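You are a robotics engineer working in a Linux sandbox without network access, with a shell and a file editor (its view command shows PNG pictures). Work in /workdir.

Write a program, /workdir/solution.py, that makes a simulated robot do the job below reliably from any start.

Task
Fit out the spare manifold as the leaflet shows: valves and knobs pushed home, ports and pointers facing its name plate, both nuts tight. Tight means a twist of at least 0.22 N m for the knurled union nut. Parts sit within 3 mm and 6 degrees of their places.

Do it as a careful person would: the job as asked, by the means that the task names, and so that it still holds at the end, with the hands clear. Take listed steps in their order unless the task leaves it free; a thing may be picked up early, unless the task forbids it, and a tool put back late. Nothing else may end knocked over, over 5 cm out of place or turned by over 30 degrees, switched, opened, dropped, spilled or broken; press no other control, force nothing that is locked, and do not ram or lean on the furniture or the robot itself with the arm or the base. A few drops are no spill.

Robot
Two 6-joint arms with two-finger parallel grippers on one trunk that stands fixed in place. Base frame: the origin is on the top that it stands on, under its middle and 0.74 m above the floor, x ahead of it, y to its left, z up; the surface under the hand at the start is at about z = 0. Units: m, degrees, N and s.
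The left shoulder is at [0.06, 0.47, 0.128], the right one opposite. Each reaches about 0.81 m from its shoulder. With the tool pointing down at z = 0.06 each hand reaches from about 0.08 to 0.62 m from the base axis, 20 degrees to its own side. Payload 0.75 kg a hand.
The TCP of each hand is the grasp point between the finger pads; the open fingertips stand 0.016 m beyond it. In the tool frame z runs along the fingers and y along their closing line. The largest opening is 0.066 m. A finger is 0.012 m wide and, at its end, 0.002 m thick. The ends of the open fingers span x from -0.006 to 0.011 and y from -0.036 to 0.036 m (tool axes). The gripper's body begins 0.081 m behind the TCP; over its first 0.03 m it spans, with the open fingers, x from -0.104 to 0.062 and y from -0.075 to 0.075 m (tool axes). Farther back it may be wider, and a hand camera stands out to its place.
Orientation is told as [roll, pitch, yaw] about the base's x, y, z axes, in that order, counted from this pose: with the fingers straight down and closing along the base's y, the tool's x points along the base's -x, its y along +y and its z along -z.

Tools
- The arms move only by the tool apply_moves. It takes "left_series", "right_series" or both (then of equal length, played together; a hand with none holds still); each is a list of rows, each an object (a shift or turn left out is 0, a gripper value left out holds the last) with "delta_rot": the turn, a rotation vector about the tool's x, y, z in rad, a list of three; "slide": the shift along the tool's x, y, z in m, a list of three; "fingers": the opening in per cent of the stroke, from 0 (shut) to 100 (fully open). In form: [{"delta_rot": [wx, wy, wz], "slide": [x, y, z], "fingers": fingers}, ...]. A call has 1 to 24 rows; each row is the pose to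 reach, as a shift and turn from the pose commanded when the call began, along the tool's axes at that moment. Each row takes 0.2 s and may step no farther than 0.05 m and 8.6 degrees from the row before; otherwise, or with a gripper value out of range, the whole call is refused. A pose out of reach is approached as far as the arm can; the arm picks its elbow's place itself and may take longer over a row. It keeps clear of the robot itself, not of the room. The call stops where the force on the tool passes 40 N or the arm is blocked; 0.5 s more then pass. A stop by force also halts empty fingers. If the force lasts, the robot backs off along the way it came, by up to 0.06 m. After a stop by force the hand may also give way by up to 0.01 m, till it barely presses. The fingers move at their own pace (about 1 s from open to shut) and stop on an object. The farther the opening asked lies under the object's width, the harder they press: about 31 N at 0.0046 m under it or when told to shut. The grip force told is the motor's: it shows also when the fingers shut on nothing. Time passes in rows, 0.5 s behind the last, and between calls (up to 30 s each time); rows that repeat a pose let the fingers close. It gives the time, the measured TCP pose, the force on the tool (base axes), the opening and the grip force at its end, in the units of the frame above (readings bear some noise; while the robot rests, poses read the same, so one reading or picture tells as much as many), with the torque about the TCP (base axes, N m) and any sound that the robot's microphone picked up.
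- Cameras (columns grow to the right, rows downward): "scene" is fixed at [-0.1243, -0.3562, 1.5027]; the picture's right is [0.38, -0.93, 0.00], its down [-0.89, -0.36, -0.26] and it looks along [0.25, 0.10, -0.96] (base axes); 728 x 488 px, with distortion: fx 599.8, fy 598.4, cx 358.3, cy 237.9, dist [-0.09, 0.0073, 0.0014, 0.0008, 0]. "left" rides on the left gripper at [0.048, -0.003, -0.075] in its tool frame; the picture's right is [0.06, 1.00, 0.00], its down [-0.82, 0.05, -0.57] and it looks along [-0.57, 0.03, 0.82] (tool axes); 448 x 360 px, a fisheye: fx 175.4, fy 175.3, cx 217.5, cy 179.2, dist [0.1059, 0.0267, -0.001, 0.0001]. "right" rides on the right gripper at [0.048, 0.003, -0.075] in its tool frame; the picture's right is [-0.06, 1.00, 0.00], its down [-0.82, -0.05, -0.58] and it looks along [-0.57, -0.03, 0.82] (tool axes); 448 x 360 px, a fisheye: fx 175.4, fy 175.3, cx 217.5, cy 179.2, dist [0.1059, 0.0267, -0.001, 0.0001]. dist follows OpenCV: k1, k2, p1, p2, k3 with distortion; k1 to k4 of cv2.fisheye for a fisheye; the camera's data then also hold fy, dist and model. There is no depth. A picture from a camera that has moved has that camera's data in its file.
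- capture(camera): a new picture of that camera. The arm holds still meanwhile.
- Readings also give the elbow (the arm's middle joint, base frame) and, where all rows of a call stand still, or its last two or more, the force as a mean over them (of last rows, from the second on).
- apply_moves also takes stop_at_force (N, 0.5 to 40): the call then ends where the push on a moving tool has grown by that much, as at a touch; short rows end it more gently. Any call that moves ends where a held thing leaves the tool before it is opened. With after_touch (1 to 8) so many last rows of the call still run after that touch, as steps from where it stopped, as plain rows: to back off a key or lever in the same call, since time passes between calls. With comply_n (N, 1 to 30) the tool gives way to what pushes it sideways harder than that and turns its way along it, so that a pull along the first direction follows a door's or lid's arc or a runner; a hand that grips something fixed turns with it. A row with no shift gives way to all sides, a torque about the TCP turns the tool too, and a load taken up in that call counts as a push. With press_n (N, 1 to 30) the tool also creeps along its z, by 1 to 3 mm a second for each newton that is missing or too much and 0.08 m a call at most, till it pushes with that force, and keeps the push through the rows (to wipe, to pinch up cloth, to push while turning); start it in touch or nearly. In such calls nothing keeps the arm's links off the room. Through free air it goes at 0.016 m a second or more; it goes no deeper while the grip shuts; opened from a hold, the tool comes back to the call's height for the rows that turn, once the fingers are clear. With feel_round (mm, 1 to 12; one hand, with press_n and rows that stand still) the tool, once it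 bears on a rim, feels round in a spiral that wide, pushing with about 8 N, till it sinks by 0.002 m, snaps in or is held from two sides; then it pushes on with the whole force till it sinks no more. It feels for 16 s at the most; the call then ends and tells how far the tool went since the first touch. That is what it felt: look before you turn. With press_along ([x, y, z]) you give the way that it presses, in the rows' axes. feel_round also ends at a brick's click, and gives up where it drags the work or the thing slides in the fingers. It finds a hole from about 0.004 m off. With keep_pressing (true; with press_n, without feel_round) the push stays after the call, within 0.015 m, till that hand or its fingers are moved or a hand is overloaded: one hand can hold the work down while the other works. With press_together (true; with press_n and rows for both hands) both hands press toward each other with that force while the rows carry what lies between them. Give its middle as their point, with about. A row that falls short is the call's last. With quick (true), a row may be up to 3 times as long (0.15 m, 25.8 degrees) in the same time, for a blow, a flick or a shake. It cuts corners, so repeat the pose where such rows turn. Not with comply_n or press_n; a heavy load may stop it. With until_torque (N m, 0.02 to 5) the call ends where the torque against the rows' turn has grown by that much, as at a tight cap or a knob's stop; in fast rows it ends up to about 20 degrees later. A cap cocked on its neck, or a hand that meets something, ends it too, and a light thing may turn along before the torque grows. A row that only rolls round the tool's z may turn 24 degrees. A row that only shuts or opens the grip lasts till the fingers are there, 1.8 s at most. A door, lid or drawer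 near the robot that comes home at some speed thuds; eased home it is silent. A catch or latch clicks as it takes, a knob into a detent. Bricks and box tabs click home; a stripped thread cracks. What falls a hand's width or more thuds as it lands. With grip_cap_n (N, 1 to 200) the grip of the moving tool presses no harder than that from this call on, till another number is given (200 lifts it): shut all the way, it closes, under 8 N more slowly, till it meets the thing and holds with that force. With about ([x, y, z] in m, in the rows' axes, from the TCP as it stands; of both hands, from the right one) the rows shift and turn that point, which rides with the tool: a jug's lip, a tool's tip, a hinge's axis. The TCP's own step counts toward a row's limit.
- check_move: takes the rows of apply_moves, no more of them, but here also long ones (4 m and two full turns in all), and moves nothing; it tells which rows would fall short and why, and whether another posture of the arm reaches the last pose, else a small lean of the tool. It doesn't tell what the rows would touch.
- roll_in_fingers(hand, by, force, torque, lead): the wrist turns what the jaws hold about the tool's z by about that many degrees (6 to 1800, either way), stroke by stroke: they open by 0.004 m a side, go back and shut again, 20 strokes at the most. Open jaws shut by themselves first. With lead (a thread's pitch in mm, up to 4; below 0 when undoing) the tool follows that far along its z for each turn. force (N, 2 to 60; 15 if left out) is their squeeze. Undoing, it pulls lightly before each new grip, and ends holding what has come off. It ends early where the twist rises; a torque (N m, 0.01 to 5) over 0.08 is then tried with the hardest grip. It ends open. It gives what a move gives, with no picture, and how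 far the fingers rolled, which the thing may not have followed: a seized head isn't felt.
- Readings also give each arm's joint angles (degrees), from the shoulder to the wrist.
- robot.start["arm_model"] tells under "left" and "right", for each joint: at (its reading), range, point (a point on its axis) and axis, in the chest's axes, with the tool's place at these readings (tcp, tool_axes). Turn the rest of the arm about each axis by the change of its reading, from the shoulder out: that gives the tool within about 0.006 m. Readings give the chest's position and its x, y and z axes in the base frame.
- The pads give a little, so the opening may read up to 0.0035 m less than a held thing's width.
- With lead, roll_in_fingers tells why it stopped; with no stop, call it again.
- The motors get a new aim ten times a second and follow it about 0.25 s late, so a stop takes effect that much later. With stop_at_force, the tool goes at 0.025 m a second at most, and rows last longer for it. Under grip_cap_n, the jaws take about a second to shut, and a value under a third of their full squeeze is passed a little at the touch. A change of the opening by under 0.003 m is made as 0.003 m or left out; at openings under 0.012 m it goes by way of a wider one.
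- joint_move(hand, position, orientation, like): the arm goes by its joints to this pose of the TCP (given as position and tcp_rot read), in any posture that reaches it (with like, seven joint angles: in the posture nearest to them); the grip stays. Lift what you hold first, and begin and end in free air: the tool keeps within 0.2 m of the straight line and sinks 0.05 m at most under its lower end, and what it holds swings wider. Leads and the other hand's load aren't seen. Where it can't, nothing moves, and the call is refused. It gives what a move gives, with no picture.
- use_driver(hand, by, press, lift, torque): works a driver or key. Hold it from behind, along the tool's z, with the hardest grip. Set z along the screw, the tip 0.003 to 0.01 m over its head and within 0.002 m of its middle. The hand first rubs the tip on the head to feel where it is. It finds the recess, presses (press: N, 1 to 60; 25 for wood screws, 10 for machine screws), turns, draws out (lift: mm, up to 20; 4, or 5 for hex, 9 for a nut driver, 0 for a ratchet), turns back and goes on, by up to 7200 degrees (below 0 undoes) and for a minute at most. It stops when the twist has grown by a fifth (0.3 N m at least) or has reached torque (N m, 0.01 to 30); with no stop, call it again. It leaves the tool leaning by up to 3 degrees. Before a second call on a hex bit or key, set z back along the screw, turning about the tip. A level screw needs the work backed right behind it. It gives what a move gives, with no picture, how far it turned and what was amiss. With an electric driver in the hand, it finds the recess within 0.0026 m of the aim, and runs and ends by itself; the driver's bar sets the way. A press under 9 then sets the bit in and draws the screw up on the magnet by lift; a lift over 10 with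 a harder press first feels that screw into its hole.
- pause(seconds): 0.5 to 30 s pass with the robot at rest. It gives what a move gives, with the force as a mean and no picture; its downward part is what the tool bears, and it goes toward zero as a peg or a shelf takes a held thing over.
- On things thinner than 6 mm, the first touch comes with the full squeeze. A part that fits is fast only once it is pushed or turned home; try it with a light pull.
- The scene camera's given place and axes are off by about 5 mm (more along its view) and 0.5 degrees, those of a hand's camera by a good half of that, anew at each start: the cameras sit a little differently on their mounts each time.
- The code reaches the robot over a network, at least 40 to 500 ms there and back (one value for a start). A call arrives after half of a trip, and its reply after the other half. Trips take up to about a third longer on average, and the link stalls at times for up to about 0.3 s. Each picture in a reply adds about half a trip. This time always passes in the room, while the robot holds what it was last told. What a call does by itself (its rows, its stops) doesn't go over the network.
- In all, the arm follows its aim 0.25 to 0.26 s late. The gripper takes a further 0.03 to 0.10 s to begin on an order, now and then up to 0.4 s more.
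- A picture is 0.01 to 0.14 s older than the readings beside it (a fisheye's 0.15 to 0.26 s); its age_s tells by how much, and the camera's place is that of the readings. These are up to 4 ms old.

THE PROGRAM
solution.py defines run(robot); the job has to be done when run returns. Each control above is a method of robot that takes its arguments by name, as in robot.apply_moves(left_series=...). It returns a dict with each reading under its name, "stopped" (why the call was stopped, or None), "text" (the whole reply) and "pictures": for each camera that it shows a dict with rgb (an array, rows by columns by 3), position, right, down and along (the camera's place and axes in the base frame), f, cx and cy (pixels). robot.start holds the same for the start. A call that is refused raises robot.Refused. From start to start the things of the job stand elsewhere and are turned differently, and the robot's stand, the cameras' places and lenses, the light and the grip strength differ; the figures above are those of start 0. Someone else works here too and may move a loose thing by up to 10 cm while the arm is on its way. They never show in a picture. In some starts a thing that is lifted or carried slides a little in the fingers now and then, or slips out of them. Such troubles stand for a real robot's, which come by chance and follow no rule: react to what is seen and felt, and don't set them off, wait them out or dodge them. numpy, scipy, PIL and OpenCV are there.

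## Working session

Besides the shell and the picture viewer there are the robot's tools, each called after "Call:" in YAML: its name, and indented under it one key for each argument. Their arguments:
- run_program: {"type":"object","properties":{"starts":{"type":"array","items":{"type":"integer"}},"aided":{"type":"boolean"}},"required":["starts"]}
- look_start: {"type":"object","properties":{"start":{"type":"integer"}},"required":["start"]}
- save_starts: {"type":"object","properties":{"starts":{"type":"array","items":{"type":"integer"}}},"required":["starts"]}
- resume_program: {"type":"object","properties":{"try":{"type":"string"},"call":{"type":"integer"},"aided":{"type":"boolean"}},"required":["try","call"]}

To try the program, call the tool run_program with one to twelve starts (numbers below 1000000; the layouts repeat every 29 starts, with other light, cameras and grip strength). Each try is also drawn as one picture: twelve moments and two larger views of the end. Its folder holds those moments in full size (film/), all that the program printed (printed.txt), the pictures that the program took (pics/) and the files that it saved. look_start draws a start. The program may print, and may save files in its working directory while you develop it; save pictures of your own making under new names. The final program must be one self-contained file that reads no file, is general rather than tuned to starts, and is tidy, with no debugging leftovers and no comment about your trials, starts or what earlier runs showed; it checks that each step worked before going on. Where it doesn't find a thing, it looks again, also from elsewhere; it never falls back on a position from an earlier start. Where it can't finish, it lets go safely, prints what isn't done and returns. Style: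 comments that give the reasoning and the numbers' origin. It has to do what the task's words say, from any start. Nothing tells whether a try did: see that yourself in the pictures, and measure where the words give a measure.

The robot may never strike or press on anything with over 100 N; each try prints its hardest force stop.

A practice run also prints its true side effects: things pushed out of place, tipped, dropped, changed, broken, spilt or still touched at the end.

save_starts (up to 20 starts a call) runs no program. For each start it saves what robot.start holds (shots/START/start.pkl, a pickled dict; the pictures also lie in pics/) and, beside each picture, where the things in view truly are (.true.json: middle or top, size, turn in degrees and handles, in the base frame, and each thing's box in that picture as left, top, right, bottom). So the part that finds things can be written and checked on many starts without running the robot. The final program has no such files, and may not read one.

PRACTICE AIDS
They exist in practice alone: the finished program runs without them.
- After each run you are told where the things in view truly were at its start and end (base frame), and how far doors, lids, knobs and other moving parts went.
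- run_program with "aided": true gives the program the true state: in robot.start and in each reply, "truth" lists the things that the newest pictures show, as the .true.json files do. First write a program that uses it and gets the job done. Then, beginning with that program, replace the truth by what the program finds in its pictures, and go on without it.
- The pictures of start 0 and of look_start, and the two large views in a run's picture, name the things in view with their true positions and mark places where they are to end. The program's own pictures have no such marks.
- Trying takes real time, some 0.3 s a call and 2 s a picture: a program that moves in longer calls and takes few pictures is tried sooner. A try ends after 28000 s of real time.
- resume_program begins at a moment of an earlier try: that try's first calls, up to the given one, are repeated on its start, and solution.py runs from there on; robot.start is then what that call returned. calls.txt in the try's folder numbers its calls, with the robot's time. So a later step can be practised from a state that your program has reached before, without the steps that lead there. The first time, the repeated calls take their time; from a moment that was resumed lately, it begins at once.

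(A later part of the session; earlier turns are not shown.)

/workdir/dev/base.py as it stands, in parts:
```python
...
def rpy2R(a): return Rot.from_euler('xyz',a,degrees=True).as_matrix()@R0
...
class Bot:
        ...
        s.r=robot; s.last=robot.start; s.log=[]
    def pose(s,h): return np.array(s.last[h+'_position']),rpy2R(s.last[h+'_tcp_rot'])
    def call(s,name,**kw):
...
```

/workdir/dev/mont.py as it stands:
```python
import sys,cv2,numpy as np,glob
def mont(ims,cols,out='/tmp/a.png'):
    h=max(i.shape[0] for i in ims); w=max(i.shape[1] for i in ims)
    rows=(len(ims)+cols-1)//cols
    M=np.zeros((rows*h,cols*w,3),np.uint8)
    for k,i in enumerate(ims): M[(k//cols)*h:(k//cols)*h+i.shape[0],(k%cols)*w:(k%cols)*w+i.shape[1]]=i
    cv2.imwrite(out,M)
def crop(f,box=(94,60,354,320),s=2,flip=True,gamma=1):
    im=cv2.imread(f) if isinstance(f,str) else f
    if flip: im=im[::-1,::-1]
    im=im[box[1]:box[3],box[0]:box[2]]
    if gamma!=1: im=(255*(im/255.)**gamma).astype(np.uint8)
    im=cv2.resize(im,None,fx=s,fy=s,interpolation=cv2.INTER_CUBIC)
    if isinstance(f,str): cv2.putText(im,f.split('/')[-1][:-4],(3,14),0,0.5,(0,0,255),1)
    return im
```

View /tmp/a.png

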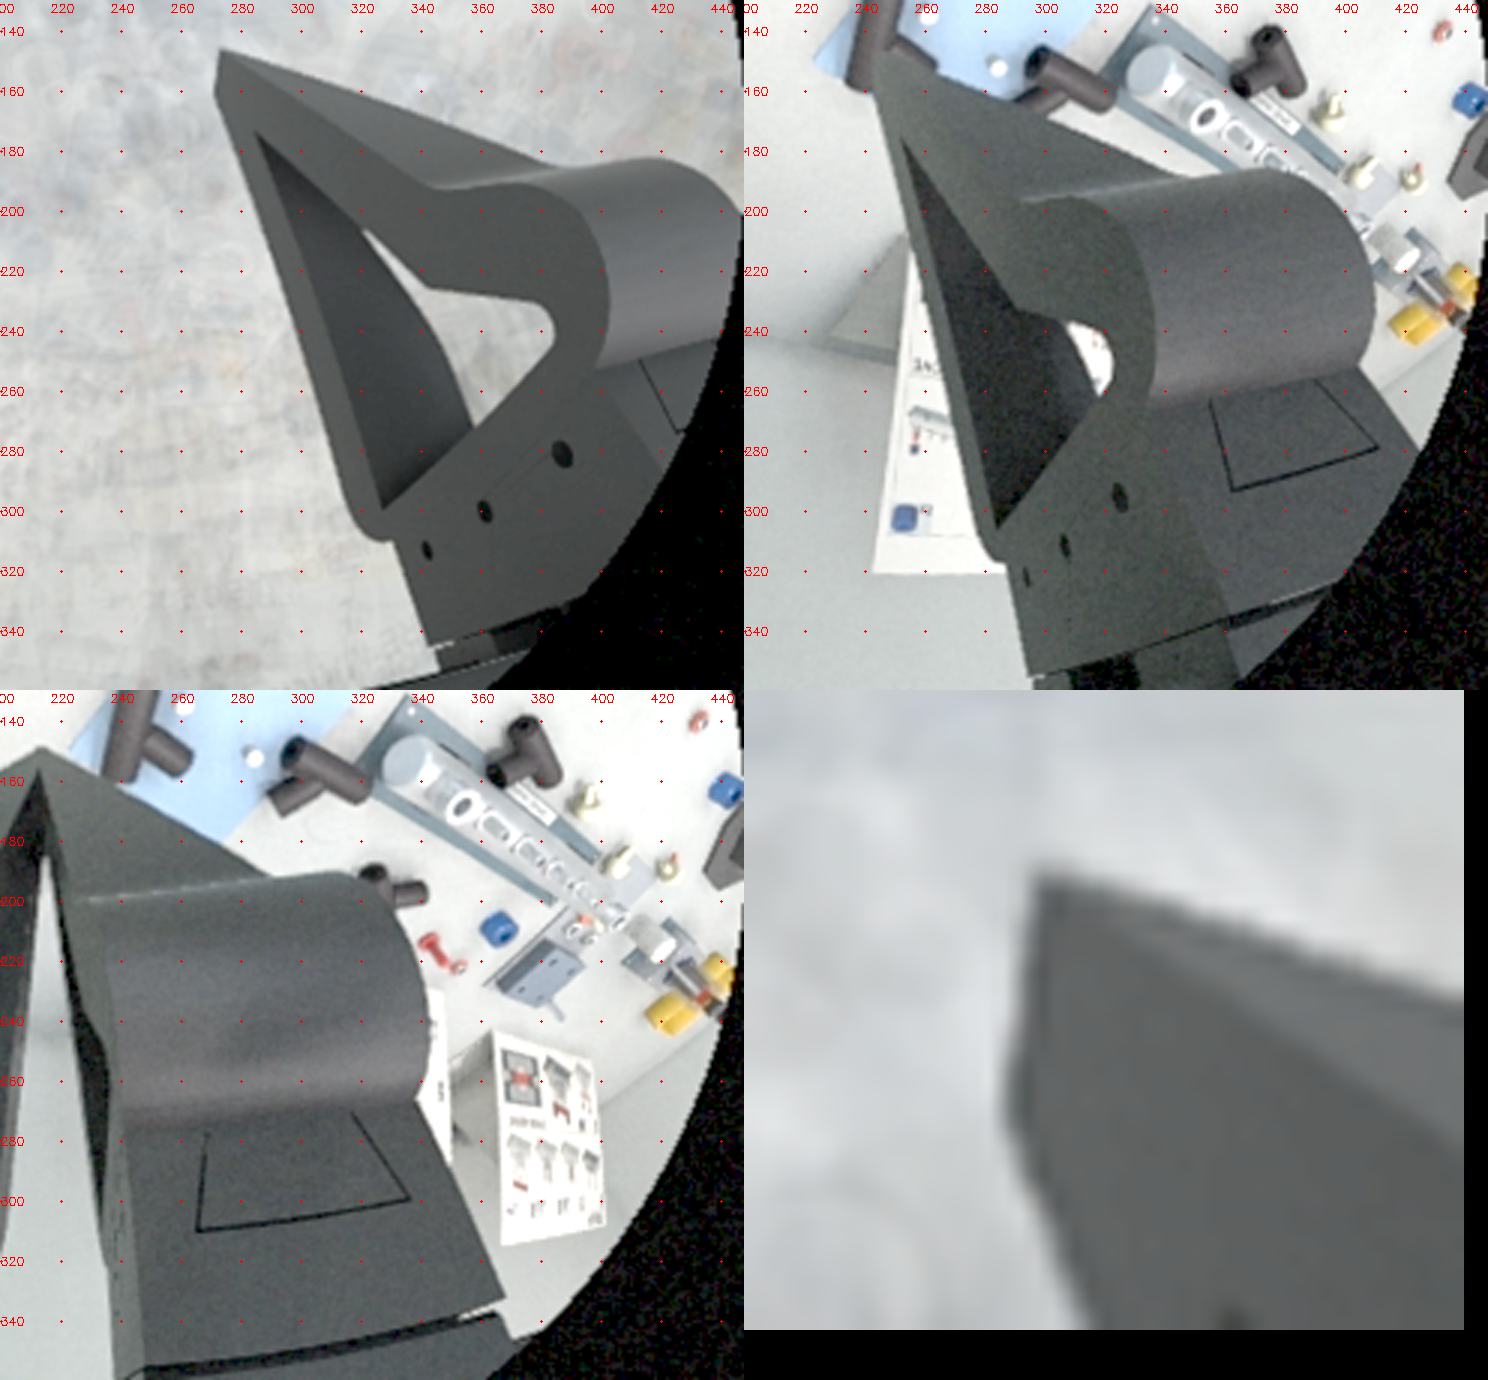

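```bash
cd /workdir; mkdir -p src; cat > src/a_geom.py <<'E'
import cv2
import numpy as np

cv2.setNumThreads(1)

MM = 1e-3
DEG = np.pi / 180
EX, EY, EZ = np.eye(3)


# ---------------------------------------------------------------------------------------------
# Geometry. A pose is a 4 x 4 matrix.
# ---------------------------------------------------------------------------------------------

def unit(v):
    return v / np.maximum(np.linalg.norm(v, axis=-1, keepdims=True), 1e-12)


def rot(vector):
    """The rotation matrix of a rotation vector."""
    return cv2.Rodrigues(np.asarray(vector, float))[0]


def rotvec(R):
    """The rotation vector of a rotation matrix."""
    sine = np.array([R[2, 1] - R[1, 2], R[0, 2] - R[2, 0], R[1, 0] - R[0, 1]]) / 2
    angle = np.arctan2(np.linalg.norm(sine), (np.trace(R) - 1) / 2)
    return unit(sine) * angle if angle < 3 else cv2.Rodrigues(np.array(R))[0].ravel()


def pose(R=np.eye(3), p=(0, 0, 0)):
    T = np.eye(4)
    T[:3, :3], T[:3, 3] = R, p
    return T


def shift(x=0.0, y=0.0, z=0.0):
    return pose(p=(x, y, z))


def turn(axis, angle):
    return pose(rot(axis * angle))


def inv(T):
    return pose(T[:3, :3].T, -T[:3, :3].T @ T[:3, 3])


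def apply(T, points):
    return np.asarray(points) @ T[:3, :3].T + T[:3, 3]


def nudged(T, step):
    """T after a shift step[:3] and a turn step[3:], both in its own axes."""
    return T @ pose(rot(step[3:]), step[:3])


def step_between(A, B):
    """The step for which nudged(A, step) is B."""
    D = inv(A) @ B
    return np.r_[D[:3, 3], rotvec(D[:3, :3])]


def swing(a, b):
    """The smallest rotation that takes direction a to direction b."""
    normal = np.cross(a, b)
    if np.linalg.norm(normal) < 1e-9:
        return np.eye(3) if a @ b > 0 else rot(unit(np.cross(a, EX if abs(a[0]) < 0.9 else EY)) * np.pi)
    return rot(unit(normal) * np.arctan2(np.linalg.norm(normal), a @ b))


def angle_between(a, b):
    return np.arctan2(np.linalg.norm(np.cross(a, b)), np.dot(a, b))


def wrap(angle):
    return (angle + np.pi) % (2 * np.pi) - np.pi


def heading(v):
    return np.arctan2(v[1], v[0])
E
cat > src/b_shape.py <<'E'
# ---------------------------------------------------------------------------------------------
# Shapes: unions of cone frusta and boxes, which can tell their visible edges and what they hide.
# ---------------------------------------------------------------------------------------------

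class Shape:
    """Built from sizes in mm; everything it returns is in m, in the shape's own axes."""

    def __init__(self, spacing=1.0):
        self.spacing = spacing
        self.cones = np.zeros((0, 17))     # rotation (9), origin (3), r0, z0, r1, z1, paint
        self.boxes = np.zeros((0, 7))      # middle (3), half sizes (3), paint
        self.marks = np.zeros((0, 13))     # fixed edge points: place, tangent, two face normals, paint

    def _mark(self, points, tangents, normal_a, normal_b, paint):
        columns = np.broadcast_arrays(points * MM, tangents, normal_a, normal_b)
        self.marks = np.vstack([self.marks, np.c_[np.hstack(columns), np.full(len(points), paint)]])
        return self

    def circle(self, r, z, at=(0, 0, 0), R=np.eye(3), normals=((0, 1), (0, 1)), paint=0):
        """A round edge; normals are those of its two faces as (outward, upward)."""
        n = max(8, int(2 * np.pi * r / self.spacing))
        phi = np.arange(n) * 2 * np.pi / n
        out = np.c_[np.cos(phi), np.sin(phi), np.zeros(n)] @ R.T
        faces = [a * out + b * R[:, 2] for a, b in normals]
        return self._mark(at + r * out + z * R[:, 2], np.cross(R[:, 2], out), *faces, paint)

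    def line(self, a, b, normal_a=EZ, normal_b=EZ, paint=0):
        a, b = np.array(a, float), np.array(b, float)
        n = max(2, int(np.linalg.norm(b - a) / self.spacing))
        return self._mark(a + (np.arange(n)[:, None] + 0.5) / n * (b - a), unit(b - a), normal_a, normal_b, paint)

    def lathe(self, profile, at=(0, 0, 0), R=np.eye(3), paint=0):
        """A turned body about z from (radius, height) corners, listed from the bottom up."""
        corners = np.array([(0, profile[0][1]), *profile, (0, profile[-1][1])], float)
        normals = unit(np.diff(corners, axis=0)[:, ::-1] * [1, -1])
        for i, (r, z) in enumerate(corners[1:-1]):
            self.circle(r, z, at, R, normals[i:i + 2], paint)
        for a, b in zip(corners, corners[1:]):
            if b[1] > a[1]:
                self.cones = np.vstack([self.cones, np.r_[R.ravel(), np.r_[at, a, b] * MM, paint]])
        return self

    def box(self, low, high, paint=0):
        middle, half = np.add(low, high) / 2, np.subtract(high, low) / 2
        self.boxes = np.vstack([self.boxes, np.r_[middle * MM, half * MM, paint]])
        for along, u, v in ((EX, EY, EZ), (EY, EZ, EX), (EZ, EX, EY)):
            for su, sv in ((1, 1), (1, -1), (-1, 1), (-1, -1)):
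                c = middle + (su * u + sv * v) * half
                self.line(c - along * half, c + along * half, su * u, sv * v, paint)
        return self

    def _outlines(self, eye):
        """Points on the lines along which the frusta turn away from the eye."""
        R, origin = self.cones[:, :9].reshape(-1, 3, 3), self.cones[:, 9:12]
        r0, z0, r1, z1, paint = self.cones[:, 12:].T
        e = np.einsum('mij,mi->mj', R, eye - origin)
        slope = (r1 - r0) / (z1 - z0)
        cosine = (r0 + slope * (e[:, 2] - z0)) / np.maximum(np.hypot(e[:, 0], e[:, 1]), 1e-9)
        counts = np.where(abs(cosine) < 0.98, np.round((z1 - z0) / (self.spacing * MM)), 0).astype(int)
        m = np.repeat(np.arange(len(counts)), counts)
        part = (np.arange(len(m)) - (np.cumsum(counts) - counts)[m] + 0.5) / counts[m]
        m, part, side = np.r_[m, m], np.r_[part, part], np.repeat([1, -1], len(m))
        phi = np.arctan2(e[m, 1], e[m, 0]) + side * np.arccos(cosine[m])
        out, up = np.cos(phi)[:, None] * R[m, :, 0] + np.sin(phi)[:, None] * R[m, :, 1], R[m, :, 2]
        rise, k = (part * (z1 - z0)[m])[:, None], slope[m, None]
        points = origin[m] + (r0[m, None] + k * rise) * out + (z0[m, None] + rise) * up
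        return points, unit(up + k * out), unit(out - k * up), paint[m]

    def edges(self, eye):
        """Edge points that face the eye: places, tangents, outward normals (0 at creases), paints."""
        P, a, b = self.marks[:, :3], self.marks[:, 6:9], self.marks[:, 9:12]
        sight = unit(eye - P)
        fa, fb = np.sum(a * sight, 1), np.sum(b * sight, 1)
        outline = fa * fb < 0
        # A blunt crease shows too little contrast to be of use.
        keep = (np.maximum(fa, fb) > 0) & (outline | (np.sum(a * b, 1) < 0.75) | np.all(a == b, 1))
        fixed = P[keep], self.marks[keep, 3:6], ((a + b) * outline[:, None])[keep], self.marks[keep, 12]
        return [np.concatenate(pair) for pair in zip(fixed, self._outlines(eye))]

    def hits(self, eye, directions, far, grow=0.0):
        """Which rays from the eye meet the shape, grown by that much, nearer than far."""
        far = np.broadcast_to(far, len(directions))[:, None]
        R, origin = self.cones[:, :9].reshape(-1, 3, 3), self.cones[:, 9:12]
        r0, z0, r1, z1, _ = self.cones[:, 12:].T
        ex, ey, ez = np.einsum('mij,mi->jm', R, eye - origin)
        dx, dy, dz = (directions @ R[:, :, i].T for i in range(3))
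        dz = np.where(abs(dz) < 1e-9, 1e-9, dz)
        ta, tb = (z0 - max(grow, 0) - ez) / dz, (z1 + max(grow, 0) - ez) / dz
        near, away = np.maximum(np.minimum(ta, tb), 0), np.minimum(np.maximum(ta, tb), far)
        slope = (r1 - r0) / (z1 - z0)
        radius, widening = r0 + grow + slope * (ez - z0), slope * dz
        # Inside the frustum, a t^2 + 2 b t + c is negative; its least is at an end or at -b / a.
        a, b = dx * dx + dy * dy - widening ** 2, dx * ex + dy * ey - radius * widening
        c = ex * ex + ey * ey - radius ** 2
        tries = (near, away, np.clip(-b / np.where(abs(a) < 1e-12, 1e-12, a), near, away))
        found = np.any((near < away) & (np.min([(a * t + 2 * b) * t for t in tries], 0) + c < 0), 1)
        safe = np.where(abs(directions) < 1e-9, 1e-9, directions)
        for box in self.boxes:
            mid, half = (box[:3] - eye) / safe, (box[3:6] + grow) / abs(safe)
            found |= np.maximum((mid - half).max(1), 0) < np.minimum((mid + half).min(1), far[:, 0])
        return found

    def hides(self, eye, points, grow):
        distance = np.linalg.norm(points - eye, axis=1)
        return self.hits(eye, (points - eye) / distance[:, None], distance - 0.8 * MM, grow)
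E
cat > src/d_view.py <<'E'
# ---------------------------------------------------------------------------------------------
# Pictures, and fitting a shape's edges to them.
# ---------------------------------------------------------------------------------------------

class View:
    """One picture with its lens. pose is the camera's: x right, y down, z along the view."""

    def __init__(self, picture):
        self.rgb = picture['rgb']
        u, _, v = np.linalg.svd(np.array([picture['right'], picture['down'], picture['along']], float).T)
        self.pose = pose(u @ v, picture['position'])
        self.focal = np.array([picture['f'], picture['fy']])
        self.centre = np.array([picture['cx'], picture['cy']])
        self.dist = np.array(picture['dist'], float)
        self.fisheye = picture['model'] == 'fisheye'
        self.smooth = cv2.GaussianBlur(self.rgb.astype(np.float32), (0, 0), 0.6)
        self.slopes = [cv2.Scharr(self.smooth, -1, i, 1 - i, scale=1 / 32) for i in (1, 0)]
        self.clear = np.zeros(self.rgb.shape[:2], np.uint8)      # 1 where the room can be seen
        self.clear[3:-3, 3:-3] = 1
        if self.fisheye:                                         # black beyond 228 px from the middle
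            rows, columns = np.indices(self.clear.shape)
            self.clear[np.hypot(columns - self.centre[0], rows - self.centre[1]) > 218] = 0

    def pixels(self, X):
        """Where points given in the camera's axes show."""
        x, y, z, k = X[..., 0], X[..., 1], X[..., 2], self.dist
        if self.fisheye:
            r = np.maximum(np.hypot(x, y), 1e-9)
            t = np.arctan2(r, z)
            s = t * t
            scale = t * (1 + s * (k[0] + s * (k[1] + s * (k[2] + s * k[3])))) / r
            a, b = x * scale, y * scale
        else:
            x, y = x / z, y / z
            s = x * x + y * y
            scale = 1 + s * (k[0] + s * (k[1] + s * k[4]))
            a = x * scale + 2 * k[2] * x * y + k[3] * (s + 2 * x * x)
            b = y * scale + 2 * k[3] * x * y + k[2] * (s + 2 * y * y)
        return np.stack([a, b], -1) * self.focal + self.centre

    def project(self, points):
        return self.pixels(apply(inv(self.pose), points))

    def rays(self, uv):
        """The directions, in the room, in which these pixels look."""
        m = (np.asarray(uv, float) - self.centre) / self.focal
        if self.fisheye:
            r = np.maximum(np.linalg.norm(m, axis=-1, keepdims=True), 1e-9)
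            t = np.linspace(0, 1.5, 300)
            t = np.interp(r, t * np.polyval([*self.dist[3::-1], 1], t * t), t)
            X = np.concatenate([m / r * np.sin(t), np.cos(t)], -1)
        else:
            X = np.concatenate([m, np.ones_like(m[..., :1])], -1)
            for _ in range(6):
                X[..., :2] += m - (self.pixels(X) - self.centre) / self.focal
        return unit(X) @ self.pose[:3, :3].T

    def on_level(self, uv, z):
        """Where the rays of these pixels cross the height z."""
        d = self.rays(uv)
        return self.pose[:3, 3] + d * ((z - self.pose[2, 3]) / np.minimum(d[..., 2:], -1e-3))

    def shows(self, uv):
        return sample(self.clear, uv, cv2.INTER_NEAREST) > 0


def sample(image, uv, how=cv2.INTER_LINEAR):
    """The image's values at an array of pixel places of any shape; 0 outside."""
    flat = np.asarray(uv, np.float32).reshape(-1, 2)
    padded = np.zeros((len(flat) // 1024 + 1, 1024, 2), np.float32)
    padded.reshape(-1, 2)[:len(flat)] = flat
    values = cv2.remap(image, padded, None, how).reshape(-1, *image.shape[2:])
    return values[:len(flat)].reshape(np.shape(uv)[:-1] + image.shape[2:])


class Edges:
    """The edges of a shape at pose T that a view should show, and the image edges near each."""

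    def __init__(self, view, shape, T, others=(), gap=2.0):
        self.view, self.to_camera = view, inv(view.pose) @ T
        eye = inv(self.to_camera)[:3, 3]
        P, tangents, outward, paint = shape.edges(eye)
        uv = view.pixels(apply(self.to_camera, P))
        keep = np.flatnonzero(view.shows(uv))
        keep = keep[~shape.hides(eye, P[keep], -0.25 * MM)]
        cells = np.floor(uv[keep] / gap) @ [1, 4096]
        keep = keep[np.unique(cells, return_index=True)[1]]
        for other, where in others:
            to_other = inv(where) @ T
            keep = keep[~other.hides(apply(to_other, eye), apply(to_other, P[keep]), 1.2 * MM)]
        self.points, self.paint, self.uv = P[keep], paint[keep], uv[keep]
        along = unit(self._motion(tangents[keep]))
        self.normals = along[:, ::-1] * [1, -1]
        side = np.sum(self._motion(outward[keep]) * self.normals, 1)
        self.outline = np.any(outward[keep] != 0, 1)
        self.normals[side < 0] *= -1

    def _motion(self, directions):
        moved = apply(self.to_camera, self.points + 1e-5 * directions)
        return (self.view.pixels(moved) - self.uv) / 1e-5

    def jacobian(self):
        """Pixels that each edge point moves across its edge for a unit step of the shape."""
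        J = np.stack([np.sum(self._motion(axis) * self.normals, 1) for axis in np.eye(3)], 1)
        return np.c_[J, np.cross(self.points, J)]

    def search(self, reach, count=4):
        """The strongest image edges within reach across each edge: offsets (px) and strengths (0 to 1)."""
        offsets = np.arange(-reach - 0.5, reach + 0.75, 0.5)
        uv = self.uv[:, None] + offsets[:, None] * self.normals[:, None]
        gx, gy = (sample(g, uv, cv2.INTER_CUBIC) for g in self.view.slopes)
        across = np.sum((gx * self.normals[:, :1, None] + gy * self.normals[:, 1:, None]) ** 2, -1) / 3
        aligned = across / (np.sum(gx * gx + gy * gy, -1) / 3 + 1e-6)
        g = np.sqrt(across)
        before, here, after = g[:, :-2], g[:, 1:-1], g[:, 2:]
        # Grain makes slopes of 1 to 2 grey levels a pixel; from 10 on an edge counts nearly in full.
        strength = here ** 2 / (here ** 2 + 6.0 ** 2) * aligned[:, 1:-1] ** 3
        strength *= (here >= before) & (here > after) & self.view.shows(uv[:, 1:-1])
        places = offsets[1:-1] + 0.25 * (before - after) / np.minimum(before - 2 * here + after, -1e-6)
        best = np.argsort(-strength, 1)[:, :count]
        strength = np.take_along_axis(strength, best, 1)
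        return np.where(strength > 0, np.take_along_axis(places, best, 1), 0), strength


def soft_match(offsets, strength, expected, sigma):
    """For each edge point, the offset it most likely has, and how sure that is (0 to 1)."""
    likely = strength * np.exp(-0.5 * ((offsets - expected[:, None]) / sigma) ** 2)
    total = likely.sum(1)
    return (likely * offsets).sum(1) / (total + 1e-12), total / (total + 0.12)
E
cat > dev/lib.py <<'E'
import sys,pickle,glob,json,time
sys.path.insert(0,'/workdir/dev')
for _f in sorted(glob.glob('/workdir/src/*.py')): exec(compile(open(_f).read(),_f,'exec'))
from mont import mont,crop
np.set_printoptions(precision=2,suppress=True,linewidth=200)
def load_caps(path):
    """(camera, picture, last readings) of each capture in a logged run"""
    L=pickle.load(open(path+'/log.pkl','rb')); out=[]; last=None
    for n,k,r,t in L:
        if 'right_width' in r: last=r
        if n=='capture': out.append((k['camera'],r['pictures'][k['camera']],last))
    return out
def overlay(view,items,s=3,box=None,gamma=0.7,flip=False):
    im=(255*(view.rgb[...,::-1]/255.)**gamma).astype(np.uint8); im=cv2.resize(im,None,fx=s,fy=s,interpolation=cv2.INTER_CUBIC)
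    for uv,col in items:
        for u in uv: cv2.circle(im,(int(round(((u[0]+.5)*s-.5)*16)),int(round(((u[1]+.5)*s-.5)*16))),12,col,-1,cv2.LINE_AA,4)
    if box is not None: im=im[int(max(0,box[1])*s):int(box[3]*s),int(max(0,box[0])*s):int(box[2]*s)]
    return im[::-1,::-1].copy() if flip else im
E
cat > dev/tri.py <<'E'
from lib import *
from kin import qread,fk as fk0
from base import rpy2R
# nominal camera in the tool frame
for h in ('left','right'):
    D=[]
    for st in (0,1,3):
        for c,p,r in load_caps(f'runs/005_start{st}'):
            if c==h: D.append(inv(pose(rpy2R(r[h+'_tcp_rot']),r[h+'_position']))@View(p).pose)
    S=np.array([step_between(D[0],d) for d in D]); M=nudged(D[0],S.mean(0)); print(h,M[:3,3]*1000,np.round(rotvec(M[:3,:3])/DEG,2).tolist(),S.std(0)*[1e3,1e3,1e3,57,57,57]); print(np.round(M[:3,:3],4).tolist())
v=View(p) ; c,p,r=[x for x in load_caps('runs/005_start1') if x[0]=='right'][0]; v=View(p); v.pose=M
pts={'A':[(273,145.5),(244.5,147.5),(213,148.5)],'B':[(270.5,161),(242,163),None],'C':[(386,186),(344,188),(292,191.5)],'D':[(418,182),(373,185.5),(310,190)],'E':[None,(410,228),(343,240)],'F':[None,(404,252),(338,266)],'G':[None,None,(367,332)],'H':[(318,300),(278,305),(233,315)],'I':[(342,345),(294,354),None],'kink':[(343,193),(290,197),(228,200)],'win':[(327,299),(284,306),None],'box':[None,(362,293),(266,310)],'box2':[None,(411,279),(336,299)]}
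for k,U in pts.items():
    A=np.zeros((3,3));b=np.zeros(3);n=0
    for u,w in zip(U,(0.0659,0.033,0)):
        if u is None: continue
        d=v.rays(np.array(u,float)); o=M[:3,3]-[0,w/2,0]; Q=np.eye(3)-np.outer(d,d); A+=Q;b+=Q@o;n+=1
    if n>1: print(k,np.linalg.solve(A,b)*1000)
    else: print(k,o*1000,d)
E
python3 dev/tri.py
```

```text
left [ 47.74  -2.79 -74.96] [-28.14, -26.45, 83.64] [0.31 0.22 0.19 0.1  0.05 0.06]
[[0.0596, -0.8163, -0.5745], [0.9982, 0.0484, 0.0348], [-0.0006, -0.5756, 0.8177]]
right [ 47.74   3.   -75.  ] [-26.88, -28.6, 90.19] [0.34 0.26 0.23 0.08 0.07 0.07]
[[-0.0599, -0.8162, -0.5747], [0.9982, -0.0486, -0.035], [0.0006, -0.5757, 0.8176]]
A [ 7.25 -1.74 11.68]
B [-1.89 -2.71 10.71]
C [ 17.65  21.29 -39.91]
D [ 25.24  20.8  -48.54]
E [ 23.36  22.79 -60.05]
F [ 18.53  22.84 -62.35]
G [ 47.74   3.   -75.  ] [-0.83  0.56  0.04]
H [-23.84   4.31 -56.97]
I [-20.95   6.03 -73.16]
kink [ 17.1    3.88 -41.16]
win [-19.64   5.63 -57.74]
box [ 18.45   8.48 -67.79]
box2 [ 18.55  19.9  -67.84]
```

```bash
cd /workdir; cat >> src/d_view.py <<'E'


EDGE_NOISE = 1.2   # px; some 0.3 px at each point, but neighbours err alike


def fit(view, shape, T, spread, reaches=(8, 4, 2), others=(), weigh=None, prior=None):
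    """Move the shape from pose T till its edges lie on the picture's.

    spread holds six standard deviations about prior (T if left out), in the shape's own axes;
    weigh(edges, offsets) may rate the image edges. Gives the pose, the share of its edge points
    that found an edge, and what the picture tells about the pose (an information matrix).
    """
    prior, stiffness = T if prior is None else prior, np.diag(1 / np.square(spread))
    share, information = 0.0, np.zeros((6, 6))
    for reach in reaches:
        edges = Edges(view, shape, T, others, gap=2.0 if reach < 5 else 3.0)
        if len(edges.points) < 12:
            return T, 0.0, np.zeros((6, 6))
        offsets, strength = edges.search(reach)
        if weigh:
            strength = strength * weigh(edges, offsets)
        J, pull, step = edges.jacobian(), stiffness @ step_between(T, prior), np.zeros(6)
        for sigma in np.geomspace(reach / 2, max(0.5, reach / 5), 8):
            found, sure = soft_match(offsets, strength, J @ step, sigma)
            weight = sure / max(EDGE_NOISE, sigma) ** 2
            information = J.T @ (J * weight[:, None])
            step = np.linalg.solve(information + stiffness, J.T @ (weight * found) + pull)
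        T, share = nudged(T, step), sure.mean()
    return T, share, information


def spread_of(mm, degrees):
    return np.r_[np.broadcast_to(mm, 3) * MM, np.broadcast_to(degrees, 3) * DEG]
E
cat > dev/ba.py <<'E'
from lib import *
from scipy.spatial import cKDTree
def ba(items,build,par,sig,rounds=((4,1.5),(3,1),(2,.6),(2,.5),(2,.5)),verbose=True,weigh=None):
    """items: dicts view,T,spread,(arg),(group),(others). Joint fit of shape params and one pose step per group."""
    names=list(sig); par=dict(par); par0=dict(par)
    for it in items: it.setdefault('T0',it['T'])
    groups=sorted({it.get('group',id(it)) for it in items},key=str); gi={g:i for i,g in enumerate(groups)}
    for reach,sigma in rounds:
        cache={}
        def shp(arg,k):
            if (arg,k) not in cache: cache[arg,k]=build(par if k is None else {**par,k:par[k]+0.003},arg)
            return cache[arg,k]
        D=[]
        for it in items:
            s=shp(it.get('arg'),None); E=Edges(it['view'],s,it['T'],it.get('others',()))
            if len(E.points)<10: it['share']=0; continue
            off,st=E.search(reach); J=E.jacobian(); eye=inv(E.to_camera)[:3,3]
            if weigh: st=st*weigh(E,off)
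            Js=[]
            for k in names:
                P2=shp(it.get('arg'),k).edges(eye)[0]; d,i=cKDTree(P2).query(E.points); dp=(P2[i]-E.points)/0.003; dp[d>3e-5]=0
                Js.append(np.sum(J[:,:3]*dp,1))
            D.append((it,E,off,st,np.c_[np.array(Js).T.reshape(len(J),-1),J]))
        n=len(names); x=np.zeros(n+6*len(groups))
        for _ in range(8):
            H=np.zeros((len(x),len(x))); b=np.zeros(len(x)); done=set()
            for i,k in enumerate(names): H[i,i]+=1/sig[k]**2; b[i]+=(par0[k]-par[k])/sig[k]**2
            for it,E,off,st,J in D:
                g=gi[it.get('group',id(it))]; ix=np.r_[np.arange(n),n+6*g+np.arange(6)]
                f,w=soft_match(off,st,J@x[ix],sigma); it['share']=w.mean(); it['rms']=np.sqrt(np.sum(w*(f-J@x[ix])**2)/w.sum()); it['E']=E; it['w']=w
                H[np.ix_(ix,ix)]+=J.T@(J*w[:,None]); b[ix]+=J.T@(w*f)
                if g not in done:
                    done.add(g); L=1/np.square(it['spread']); H[ix[n:],ix[n:]]+=L; b[ix[n:]]+=L*step_between(it['T'],it['T0'])
            x=np.linalg.solve(H+1e-9*np.eye(len(x)),b)
        for i,k in enumerate(names): par[k]+=x[i]
        for it in items: g=gi[it.get('group',id(it))]; it['T']=nudged(it['T'],x[n+6*g:n+6*g+6])
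    C=np.sqrt(np.diag(np.linalg.inv(H+1e-9*np.eye(len(x)))))
    if verbose: print(' '.join(f'{k}={par[k]:.2f}({C[i]:.2f})' for i,k in enumerate(names)),'| share %.2f rms %.2f'%(np.mean([it['share'] for it in items]),np.mean([it.get('rms',0) for it in items])))
    return par
def show(it,**k):
    E=it['E']; return overlay(it['view'],[(E.uv[it['w']>.4],(0,255,0)),(E.uv[it['w']<=.4],(0,0,255))],**k)
CAM={'left':pose(rot(np.array([-28.14,-26.45,83.64])*DEG),(0.04774,-0.0029,-0.075)),'right':pose(rot(np.array([-26.88,-28.6,90.19])*DEG),(0.04774,0.003,-0.075))}
E
cat > dev/ba_finger.py <<'E'
from ba import *
items=[]
def build(p,w):
    s=Shape(1.0)
    for sg in (1,-1):
        P=lambda n:np.array([p[n+'x'],sg*(p[n+'y']+w*500),p[n+'z']])
        for a,b,f0,f1 in (('A','B',.12,.88),('B','H',.03,.95),('A','C',.03,.9)): s.line(P(a)+f0*(P(b)-P(a)),P(a)+f1*(P(b)-P(a)),EX,EX) if 0 else s.line(P(a)+f0*(P(b)-P(a)),P(a)+f1*(P(b)-P(a)),-EZ+EX,-EZ+EX)
    return s
par=dict(Ax=5.53,Ay=0.,Az=13.,Bx=-3.51,By=-0.5,Bz=13.01,Cx=16.01,Cy=23.,Cz=-38.,Hx=-25.,Hy=6.,Hz=-55.)
def add(p,h,w,g):
    v=View(p); v.pose=CAM[h]; items.append(dict(view=v,T=np.eye(4),spread=spread_of(2,.3),arg=w,group=g,h=h))
for st in range(0,40):
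    d=pickle.load(open(f'shots/{st}/start.pkl','rb'))
    for h in CAM: add(d['pictures'][h],h,d[h+'_width'],(st,h))
for st in (0,1,3):
    for h in CAM:
        C=[x for x in load_caps(f'runs/005_start{st}') if x[0]==h]
        for c,p,r in C[:2]+C[-5:]: add(p,h,r[h+'_width'],(st,h))
sig={k:3 for k in par}; sig['Cz']=sig['Hz']=0.01
for it in items: it['T0']=it['T']
G={}
for it in items:
    if it['group'] not in G: G[it['group']]=fit(it['view'],build(par,it['arg']),it['T'],it['spread'],(16,10,6,4))[0]
    it['T']=G[it['group']]
par=ba(items,build,par,sig,rounds=((6,2),(4,1.5),(3,1),(2,.6),(2,.5),(2,.5)))
for h in CAM:
    S=np.array([step_between(np.eye(4),it['T']) for it in items[:80] if it['h']==h])*[1e3,1e3,1e3,57.3,57.3,57.3]; print(h,S.mean(0),S.std(0),abs(S).max(0))
print(np.round([it['share'] for it in items],1)[60:])
mont([show(items[i],s=2,box=(100,120,340,300)) for i in (0,1,82,84,85,86)],3)
E
python3 dev/ba_finger.py
```

```text
Ax=9.06(0.24) Ay=0.03(0.08) Az=16.34(0.32) Bx=-1.10(0.24) By=-0.11(0.04) Bz=16.06(0.27) Cx=19.75(0.23) Cy=24.26(0.20) Cz=-38.00(0.01) Hx=-27.42(0.26) Hy=7.33(0.05) Hz=-55.00(0.01) | share 0.82 rms 0.19
left [-0.2   0.03  0.43  0.16 -0.01  0.16] [2.3  1.64 3.12 0.12 0.1  0.15] [4.18 6.08 6.51 0.43 0.34 0.46]
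right [ 0.29 -0.12 -0.34  0.04  0.01 -0.11] [2.5  1.99 2.69 0.14 0.11 0.12] [6.33 4.9  8.22 0.41 0.29 0.45]
[0.8 0.9 0.9 0.8 0.8 0.8 0.9 0.8 0.9 0.8 0.9 0.9 0.9 0.9 0.8 0.9 0.9 0.9 0.9 0.8 0.8 0.9 0.9 0.9 0.9 0.8 0.4 0.8 0.8 0.9 0.9 0.8 0.8 0.4 0.8 0.8 0.8 0.8 0.8 0.8 0.3 0.8 0.7 0.8 0.8 0.8 0.8 0.3 0.8
 0.9 0.9 0.9 0.9 0.8 0.4 0.8 0.8 0.8 0.9 0.9 0.8 0.3]
```

View /tmp/a.png

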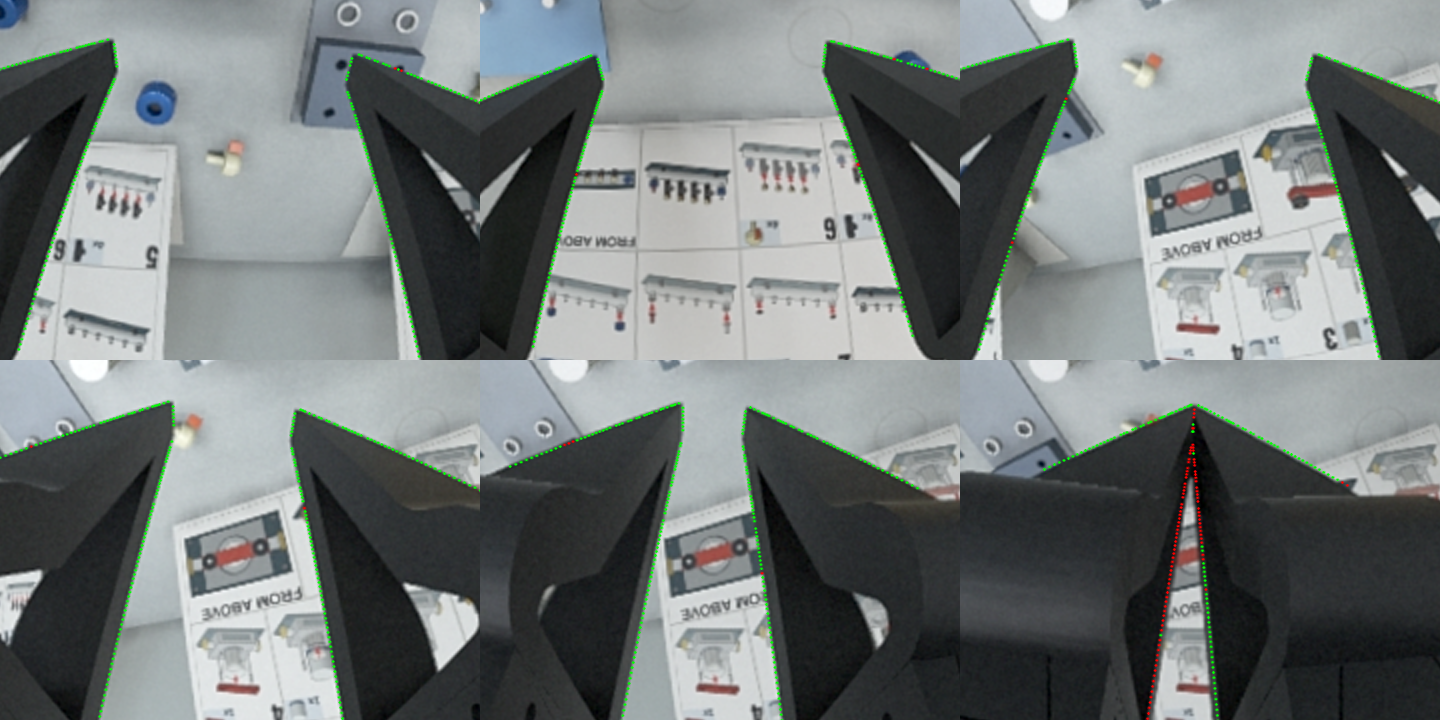

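```bash
cd /workdir; cat >> src/d_view.py <<'E'


def edge_maps(view, blur):
    """For eight directions, how near each pixel is to an edge across that direction."""
    gx, gy = view.slopes
    xx, xy, yy = (np.mean(a * b, -1) for a, b in ((gx, gx), (gx, gy), (gy, gy)))
    maps = []
    for phi in np.arange(8) * np.pi / 8:
        c, s = np.float32(np.cos(phi)), np.float32(np.sin(phi))
        across = c * c * xx + 2 * c * s * xy + s * s * yy
        strength = across / (across + 6.0 ** 2) * (across / (xx + yy + 1e-6)) ** 4 * view.clear
        maps.append(cv2.GaussianBlur(cv2.dilate(strength, np.ones((3, 3))), (0, 0), blur))
    return np.array(maps)


def sweep(view, shape, T, spread, others=(), count=3000):
    """Poses near T worth fitting, best first; spread is how far the camera may be off, in its axes."""
    edges = Edges(view, shape, T, others, gap=7.0)
    if len(edges.points) < 12:
        return []
    maps = edge_maps(view, 2.0)
    bins = np.round(np.arctan2(edges.normals[:, 1], edges.normals[:, 0]) * 8 / np.pi).astype(int) % 8
    # Long parallel edges would outvote the few that fix the place along them.
    weight = (np.bincount(bins, minlength=8)[bins] + 10.0) ** -0.5
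    X = apply(edges.to_camera, edges.points).astype(np.float32)
    random = np.random.default_rng(0)

    def rate(steps):
        steps = steps.astype(np.float32)[:, None]
        uv = np.round(view.pixels(X + steps[..., :3] + np.cross(steps[..., 3:], X))).astype(int)
        return maps[bins, uv[..., 1].clip(0, maps.shape[1] - 1), uv[..., 0].clip(0, maps.shape[2] - 1)] @ weight

    steps = random.normal(size=(count, 6)) * spread
    steps = steps[np.argsort(-rate(steps))[:8]]
    for scale in (0.3, 0.2, 0.1):
        tries = steps[:, None] + random.normal(size=(len(steps), 80, 6)) * spread * scale
        tries[:, 0] = steps
        scores = rate(tries.reshape(-1, 6)).reshape(len(steps), -1)
        steps = tries[np.arange(len(steps)), scores.argmax(1)]
    return [nudged(view.pose, step) @ edges.to_camera for step in steps[np.argsort(-scores.max(1))]]
E
cat >> dev/ba.py <<'E'
FE=np.array([[9.06,0.03,16.3],[-1.1,-0.1,16.1],[19.75,24.26,-38],[-27.42,7.33,-55]])
def finger_shape(w):
    s=Shape(1.0)
    for sg in (1,-1):
        A,B,C,H=(FE+[0,w*500,0])*[1,sg,1]
        for a,b,f0,f1 in ((A,B,.12,.88),(B,H,.03,.95),(A,C,.03,.9)): s.line(a+f0*(b-a),a+f1*(b-a),EX-EZ,EX-EZ)
    return s
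def mount(p,h,w):
    v=View(p); v.pose=CAM[h]
    T=fit(v,finger_shape(w),np.eye(4),spread_of(2.5,.2),(16,10,6,4,2,2))[0]
    return inv(T)@CAM[h]
OUT=np.array([(9.3,-0.3,16.6),(-1.3,-0.4,16.4),(-27.4,7,-55),(-25,6,-80),(-20,35,-80),(20,35,-80),(21,27,-62),(26,26,-58),(27,24,-46),(19.8,24.5,-38)])
def mask(v,M,w):
    v.clear[338:]=0
    for sg in (1,-1):
        P=(OUT+[0,w*500,0])*[1,sg,1]*MM; P=np.concatenate([np.linspace(a,b,8) for a,b in zip(P,np.roll(P,-1,0))])
        uv=np.round(v.pixels(apply(inv(M),P))).astype(np.int32); cv2.fillPoly(v.clear,[uv],0); cv2.polylines(v.clear,[uv],True,0,6)
from base import rpy2R
def hand_views(path,d0=None):
    out=[]; L=pickle.load(open(path+'/log.pkl','rb')); d=d0 or L[0][2]
    M={h:mount(d['pictures'][h],h,d[h+'_width']) for h in CAM}
    for c,p,r in load_caps(path):
        if c=='scene': continue
        v=View(p); v.tool=v.pose@inv(CAM[c]); v.pose=v.tool@M[c]; v.M=M[c]; v.h=c; v.r=r; mask(v,M[c],r[c+'_width']); out.append(v)
    return out
E
cat > dev/ba_man.py <<'E'
from ba import *
TUBE=rot(-EX*np.pi/2)
def build(p,arg):
    s=Shape(1.5)
    s.box((-p['px'],-p['py'],0),(p['px'],p['py'],p['pz']))
    s.lathe([(p['tr']-p['tc'],-p['tl']),(p['tr'],-p['tl']+p['td']),(p['tr'],p['tl']-p['td']),(p['tr']-p['tc'],p['tl'])],(p['tx'],0,p['tz']),TUBE)
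    for sg in (1,-1):
        s.box((-p['bx'],sg*p['by']-p['bw'],p['pz']),(p['bx'],sg*p['by']+p['bw'],p['bz']))
        at=(p['tx'],sg*p['P'],0)
        s.lathe([(p['nr'],55.),(p['nr'],p['nz']),(p['Pr'],p['nz']),(p['Pr'],p['Pz']-p['Pc']),(p['Pr']-p['Pc'],p['Pz'])],at).circle(p['Pb'],p['Pz'],at)
        for sx in (1,-1): s.circle(p['sr'],p['sz'],(sx*p['sx'],sg*p['sy'],0))
        for k in (.5,1.5):
            at=(p['tx'],sg*k*p['S'],0)
            s.lathe([(p['cr'],55.),(p['cr'],p['cz']),(p['Sr'],p['cz']),(p['Sr'],p['Sz']-p['Sd']),(p['Sr']-p['Sc'],p['Sz'])],at).circle(p['Sb'],p['Sz'],at)
    c=[(p['l0'],p['ly']),(p['l0'],-p['ly']),(p['l1'],-p['ly']),(p['l1'],p['ly'])]
    for a,b in zip(c,c[1:]+c[:1]): s.line((*a,p['pz']+.4),(*b,p['pz']+.4))
    return s
if __name__=='__main__':
    par=dict(px=44.03,py=195.03,pz=4.1,tr=25.01,tc=3.,td=3.,tl=182.,tx=0.,tz=37.,bx=26.,by=130.,bw=9.,bz=25.,P=162.,nr=13.,nz=72.,Pr=16.,Pz=85.,Pc=1.,Pb=9.,sr=3.5,sz=5.5,sx=33.,sy=184.,S=62.,cr=11.,cz=66.,Sr=6.,Sz=86.,Sd=2.,Sc=1.,Sb=4.,l0=-41.,l1=-28.,ly=65.)
    import os
    if os.path.exists('dev/man.pkl'): par=pickle.load(open('dev/man.pkl','rb'))
    S=build(par,None); items=[]
    for path,y0,sel in (('runs/005_start0',-0.115,None),('runs/005_start1',-0.015,None),('runs/005_start3',-0.215,None),('runs/004_start0',-0.115,range(14,26))):
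        V=hand_views(path); V=[V[i] for i in (sel or list(range(14))+list(range(19,33)))]
        for v in V:
            T=shift(0.285,y0,0); t=time.time()
            C=sweep(v,S,T,spread_of(8,3.5)); t1=time.time()
            F=[fit(v,S,c,spread_of(20,6),(6,3,2)) for c in C[:3]]
            b=max(F,key=lambda f:f[1]); items.append(dict(view=v,T=b[0],spread=spread_of(50,20),path=path,Tn=T))
        print(path,np.round([fit(it['view'],S,it['T'],spread_of(20,6),(2,))[1] for it in items[-len(V):]],2),t1-t,time.time()-t1)
    sig={k:2 for k in par}; sig['py']=0.01; sig['tx']=0.01
    for k in ('Pc','Sc','Sd','tc','td'): sig[k]=0.15
    par=ba(items,build,par,sig,rounds=((6,2),(4,1.5),(3,1),(2,.6),(2,.5)))
    pickle.dump(par,open('dev/man.pkl','wb'))
    pickle.dump([dict(path=it['path'],h=it['view'].h,tool=it['view'].tool,true=it['Tn']@inv(it['T'])@it['view'].tool,share=it['share'],r=it['view'].r) for it in items],open('dev/poses.pkl','wb'))
    mont([show(items[i],s=3,box=(100,0,350,230),flip=True) for i in (84+2,84+5,84+7,30)],2)
E
time python3 dev/ba_man.py
```

```text
runs/005_start0 [0.52 0.63 0.62 0.59 0.67 0.62 0.57 0.68 0.56 0.58 0.65 0.66 0.57 0.62 0.54 0.63 0.52 0.51 0.58 0.6  0.49 0.57 0.52 0.62 0.5  0.61 0.54 0.62] 0.1054372787475586 0.2917313575744629
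runs/005_start1 [0.43 0.55 0.63 0.56 0.63 0.57 0.59 0.63 0.49 0.62 0.6  0.6  0.58 0.63 0.61 0.62 0.52 0.54 0.58 0.62 0.49 0.54 0.59 0.57 0.54 0.57 0.59 0.57] 0.11176133155822754 0.3206307888031006
runs/005_start3 [0.58 0.64 0.62 0.62 0.6  0.64 0.63 0.6  0.65 0.6  0.64 0.63 0.59 0.64 0.52 0.62 0.55 0.58 0.59 0.63 0.48 0.59 0.53 0.63 0.48 0.64 0.61 0.61] 0.0706939697265625 0.2017686367034912
runs/004_start0 [0.63 0.57 0.39 0.58 0.54 0.42 0.52 0.5  0.43 0.6  0.56 0.45] 0.13925504684448242 0.17226719856262207
px=44.29(0.02) py=195.03(0.01) pz=0.58(0.11) tr=23.92(0.01) tc=3.70(0.08) td=3.96(0.06) tl=186.65(0.06) tx=0.00(0.01) tz=33.90(0.10) bx=27.86(0.03) by=128.72(0.07) bw=7.84(0.07) bz=31.60(0.17) P=161.59(0.06) nr=13.37(0.04) nz=70.70(0.11) Pr=14.10(0.02) Pz=85.90(0.10) Pc=0.01(0.03) Pb=9.06(0.02) sr=2.84(0.05) sz=2.08(0.18) sx=33.76(0.07) sy=182.43(0.09) S=63.79(0.03) cr=10.57(0.02) cz=61.50(0.10) Sr=6.10(0.02) Sz=83.99(0.10) Sd=1.75(0.06) Sc=2.02(0.03) Sb=4.23(0.10) l0=-41.16(0.03) l1=-28.38(0.03) ly=65.19(0.08) | share 0.70 rms 0.33
real	0m57.898s
user	1m5.138s
sys	0m1.063s
```

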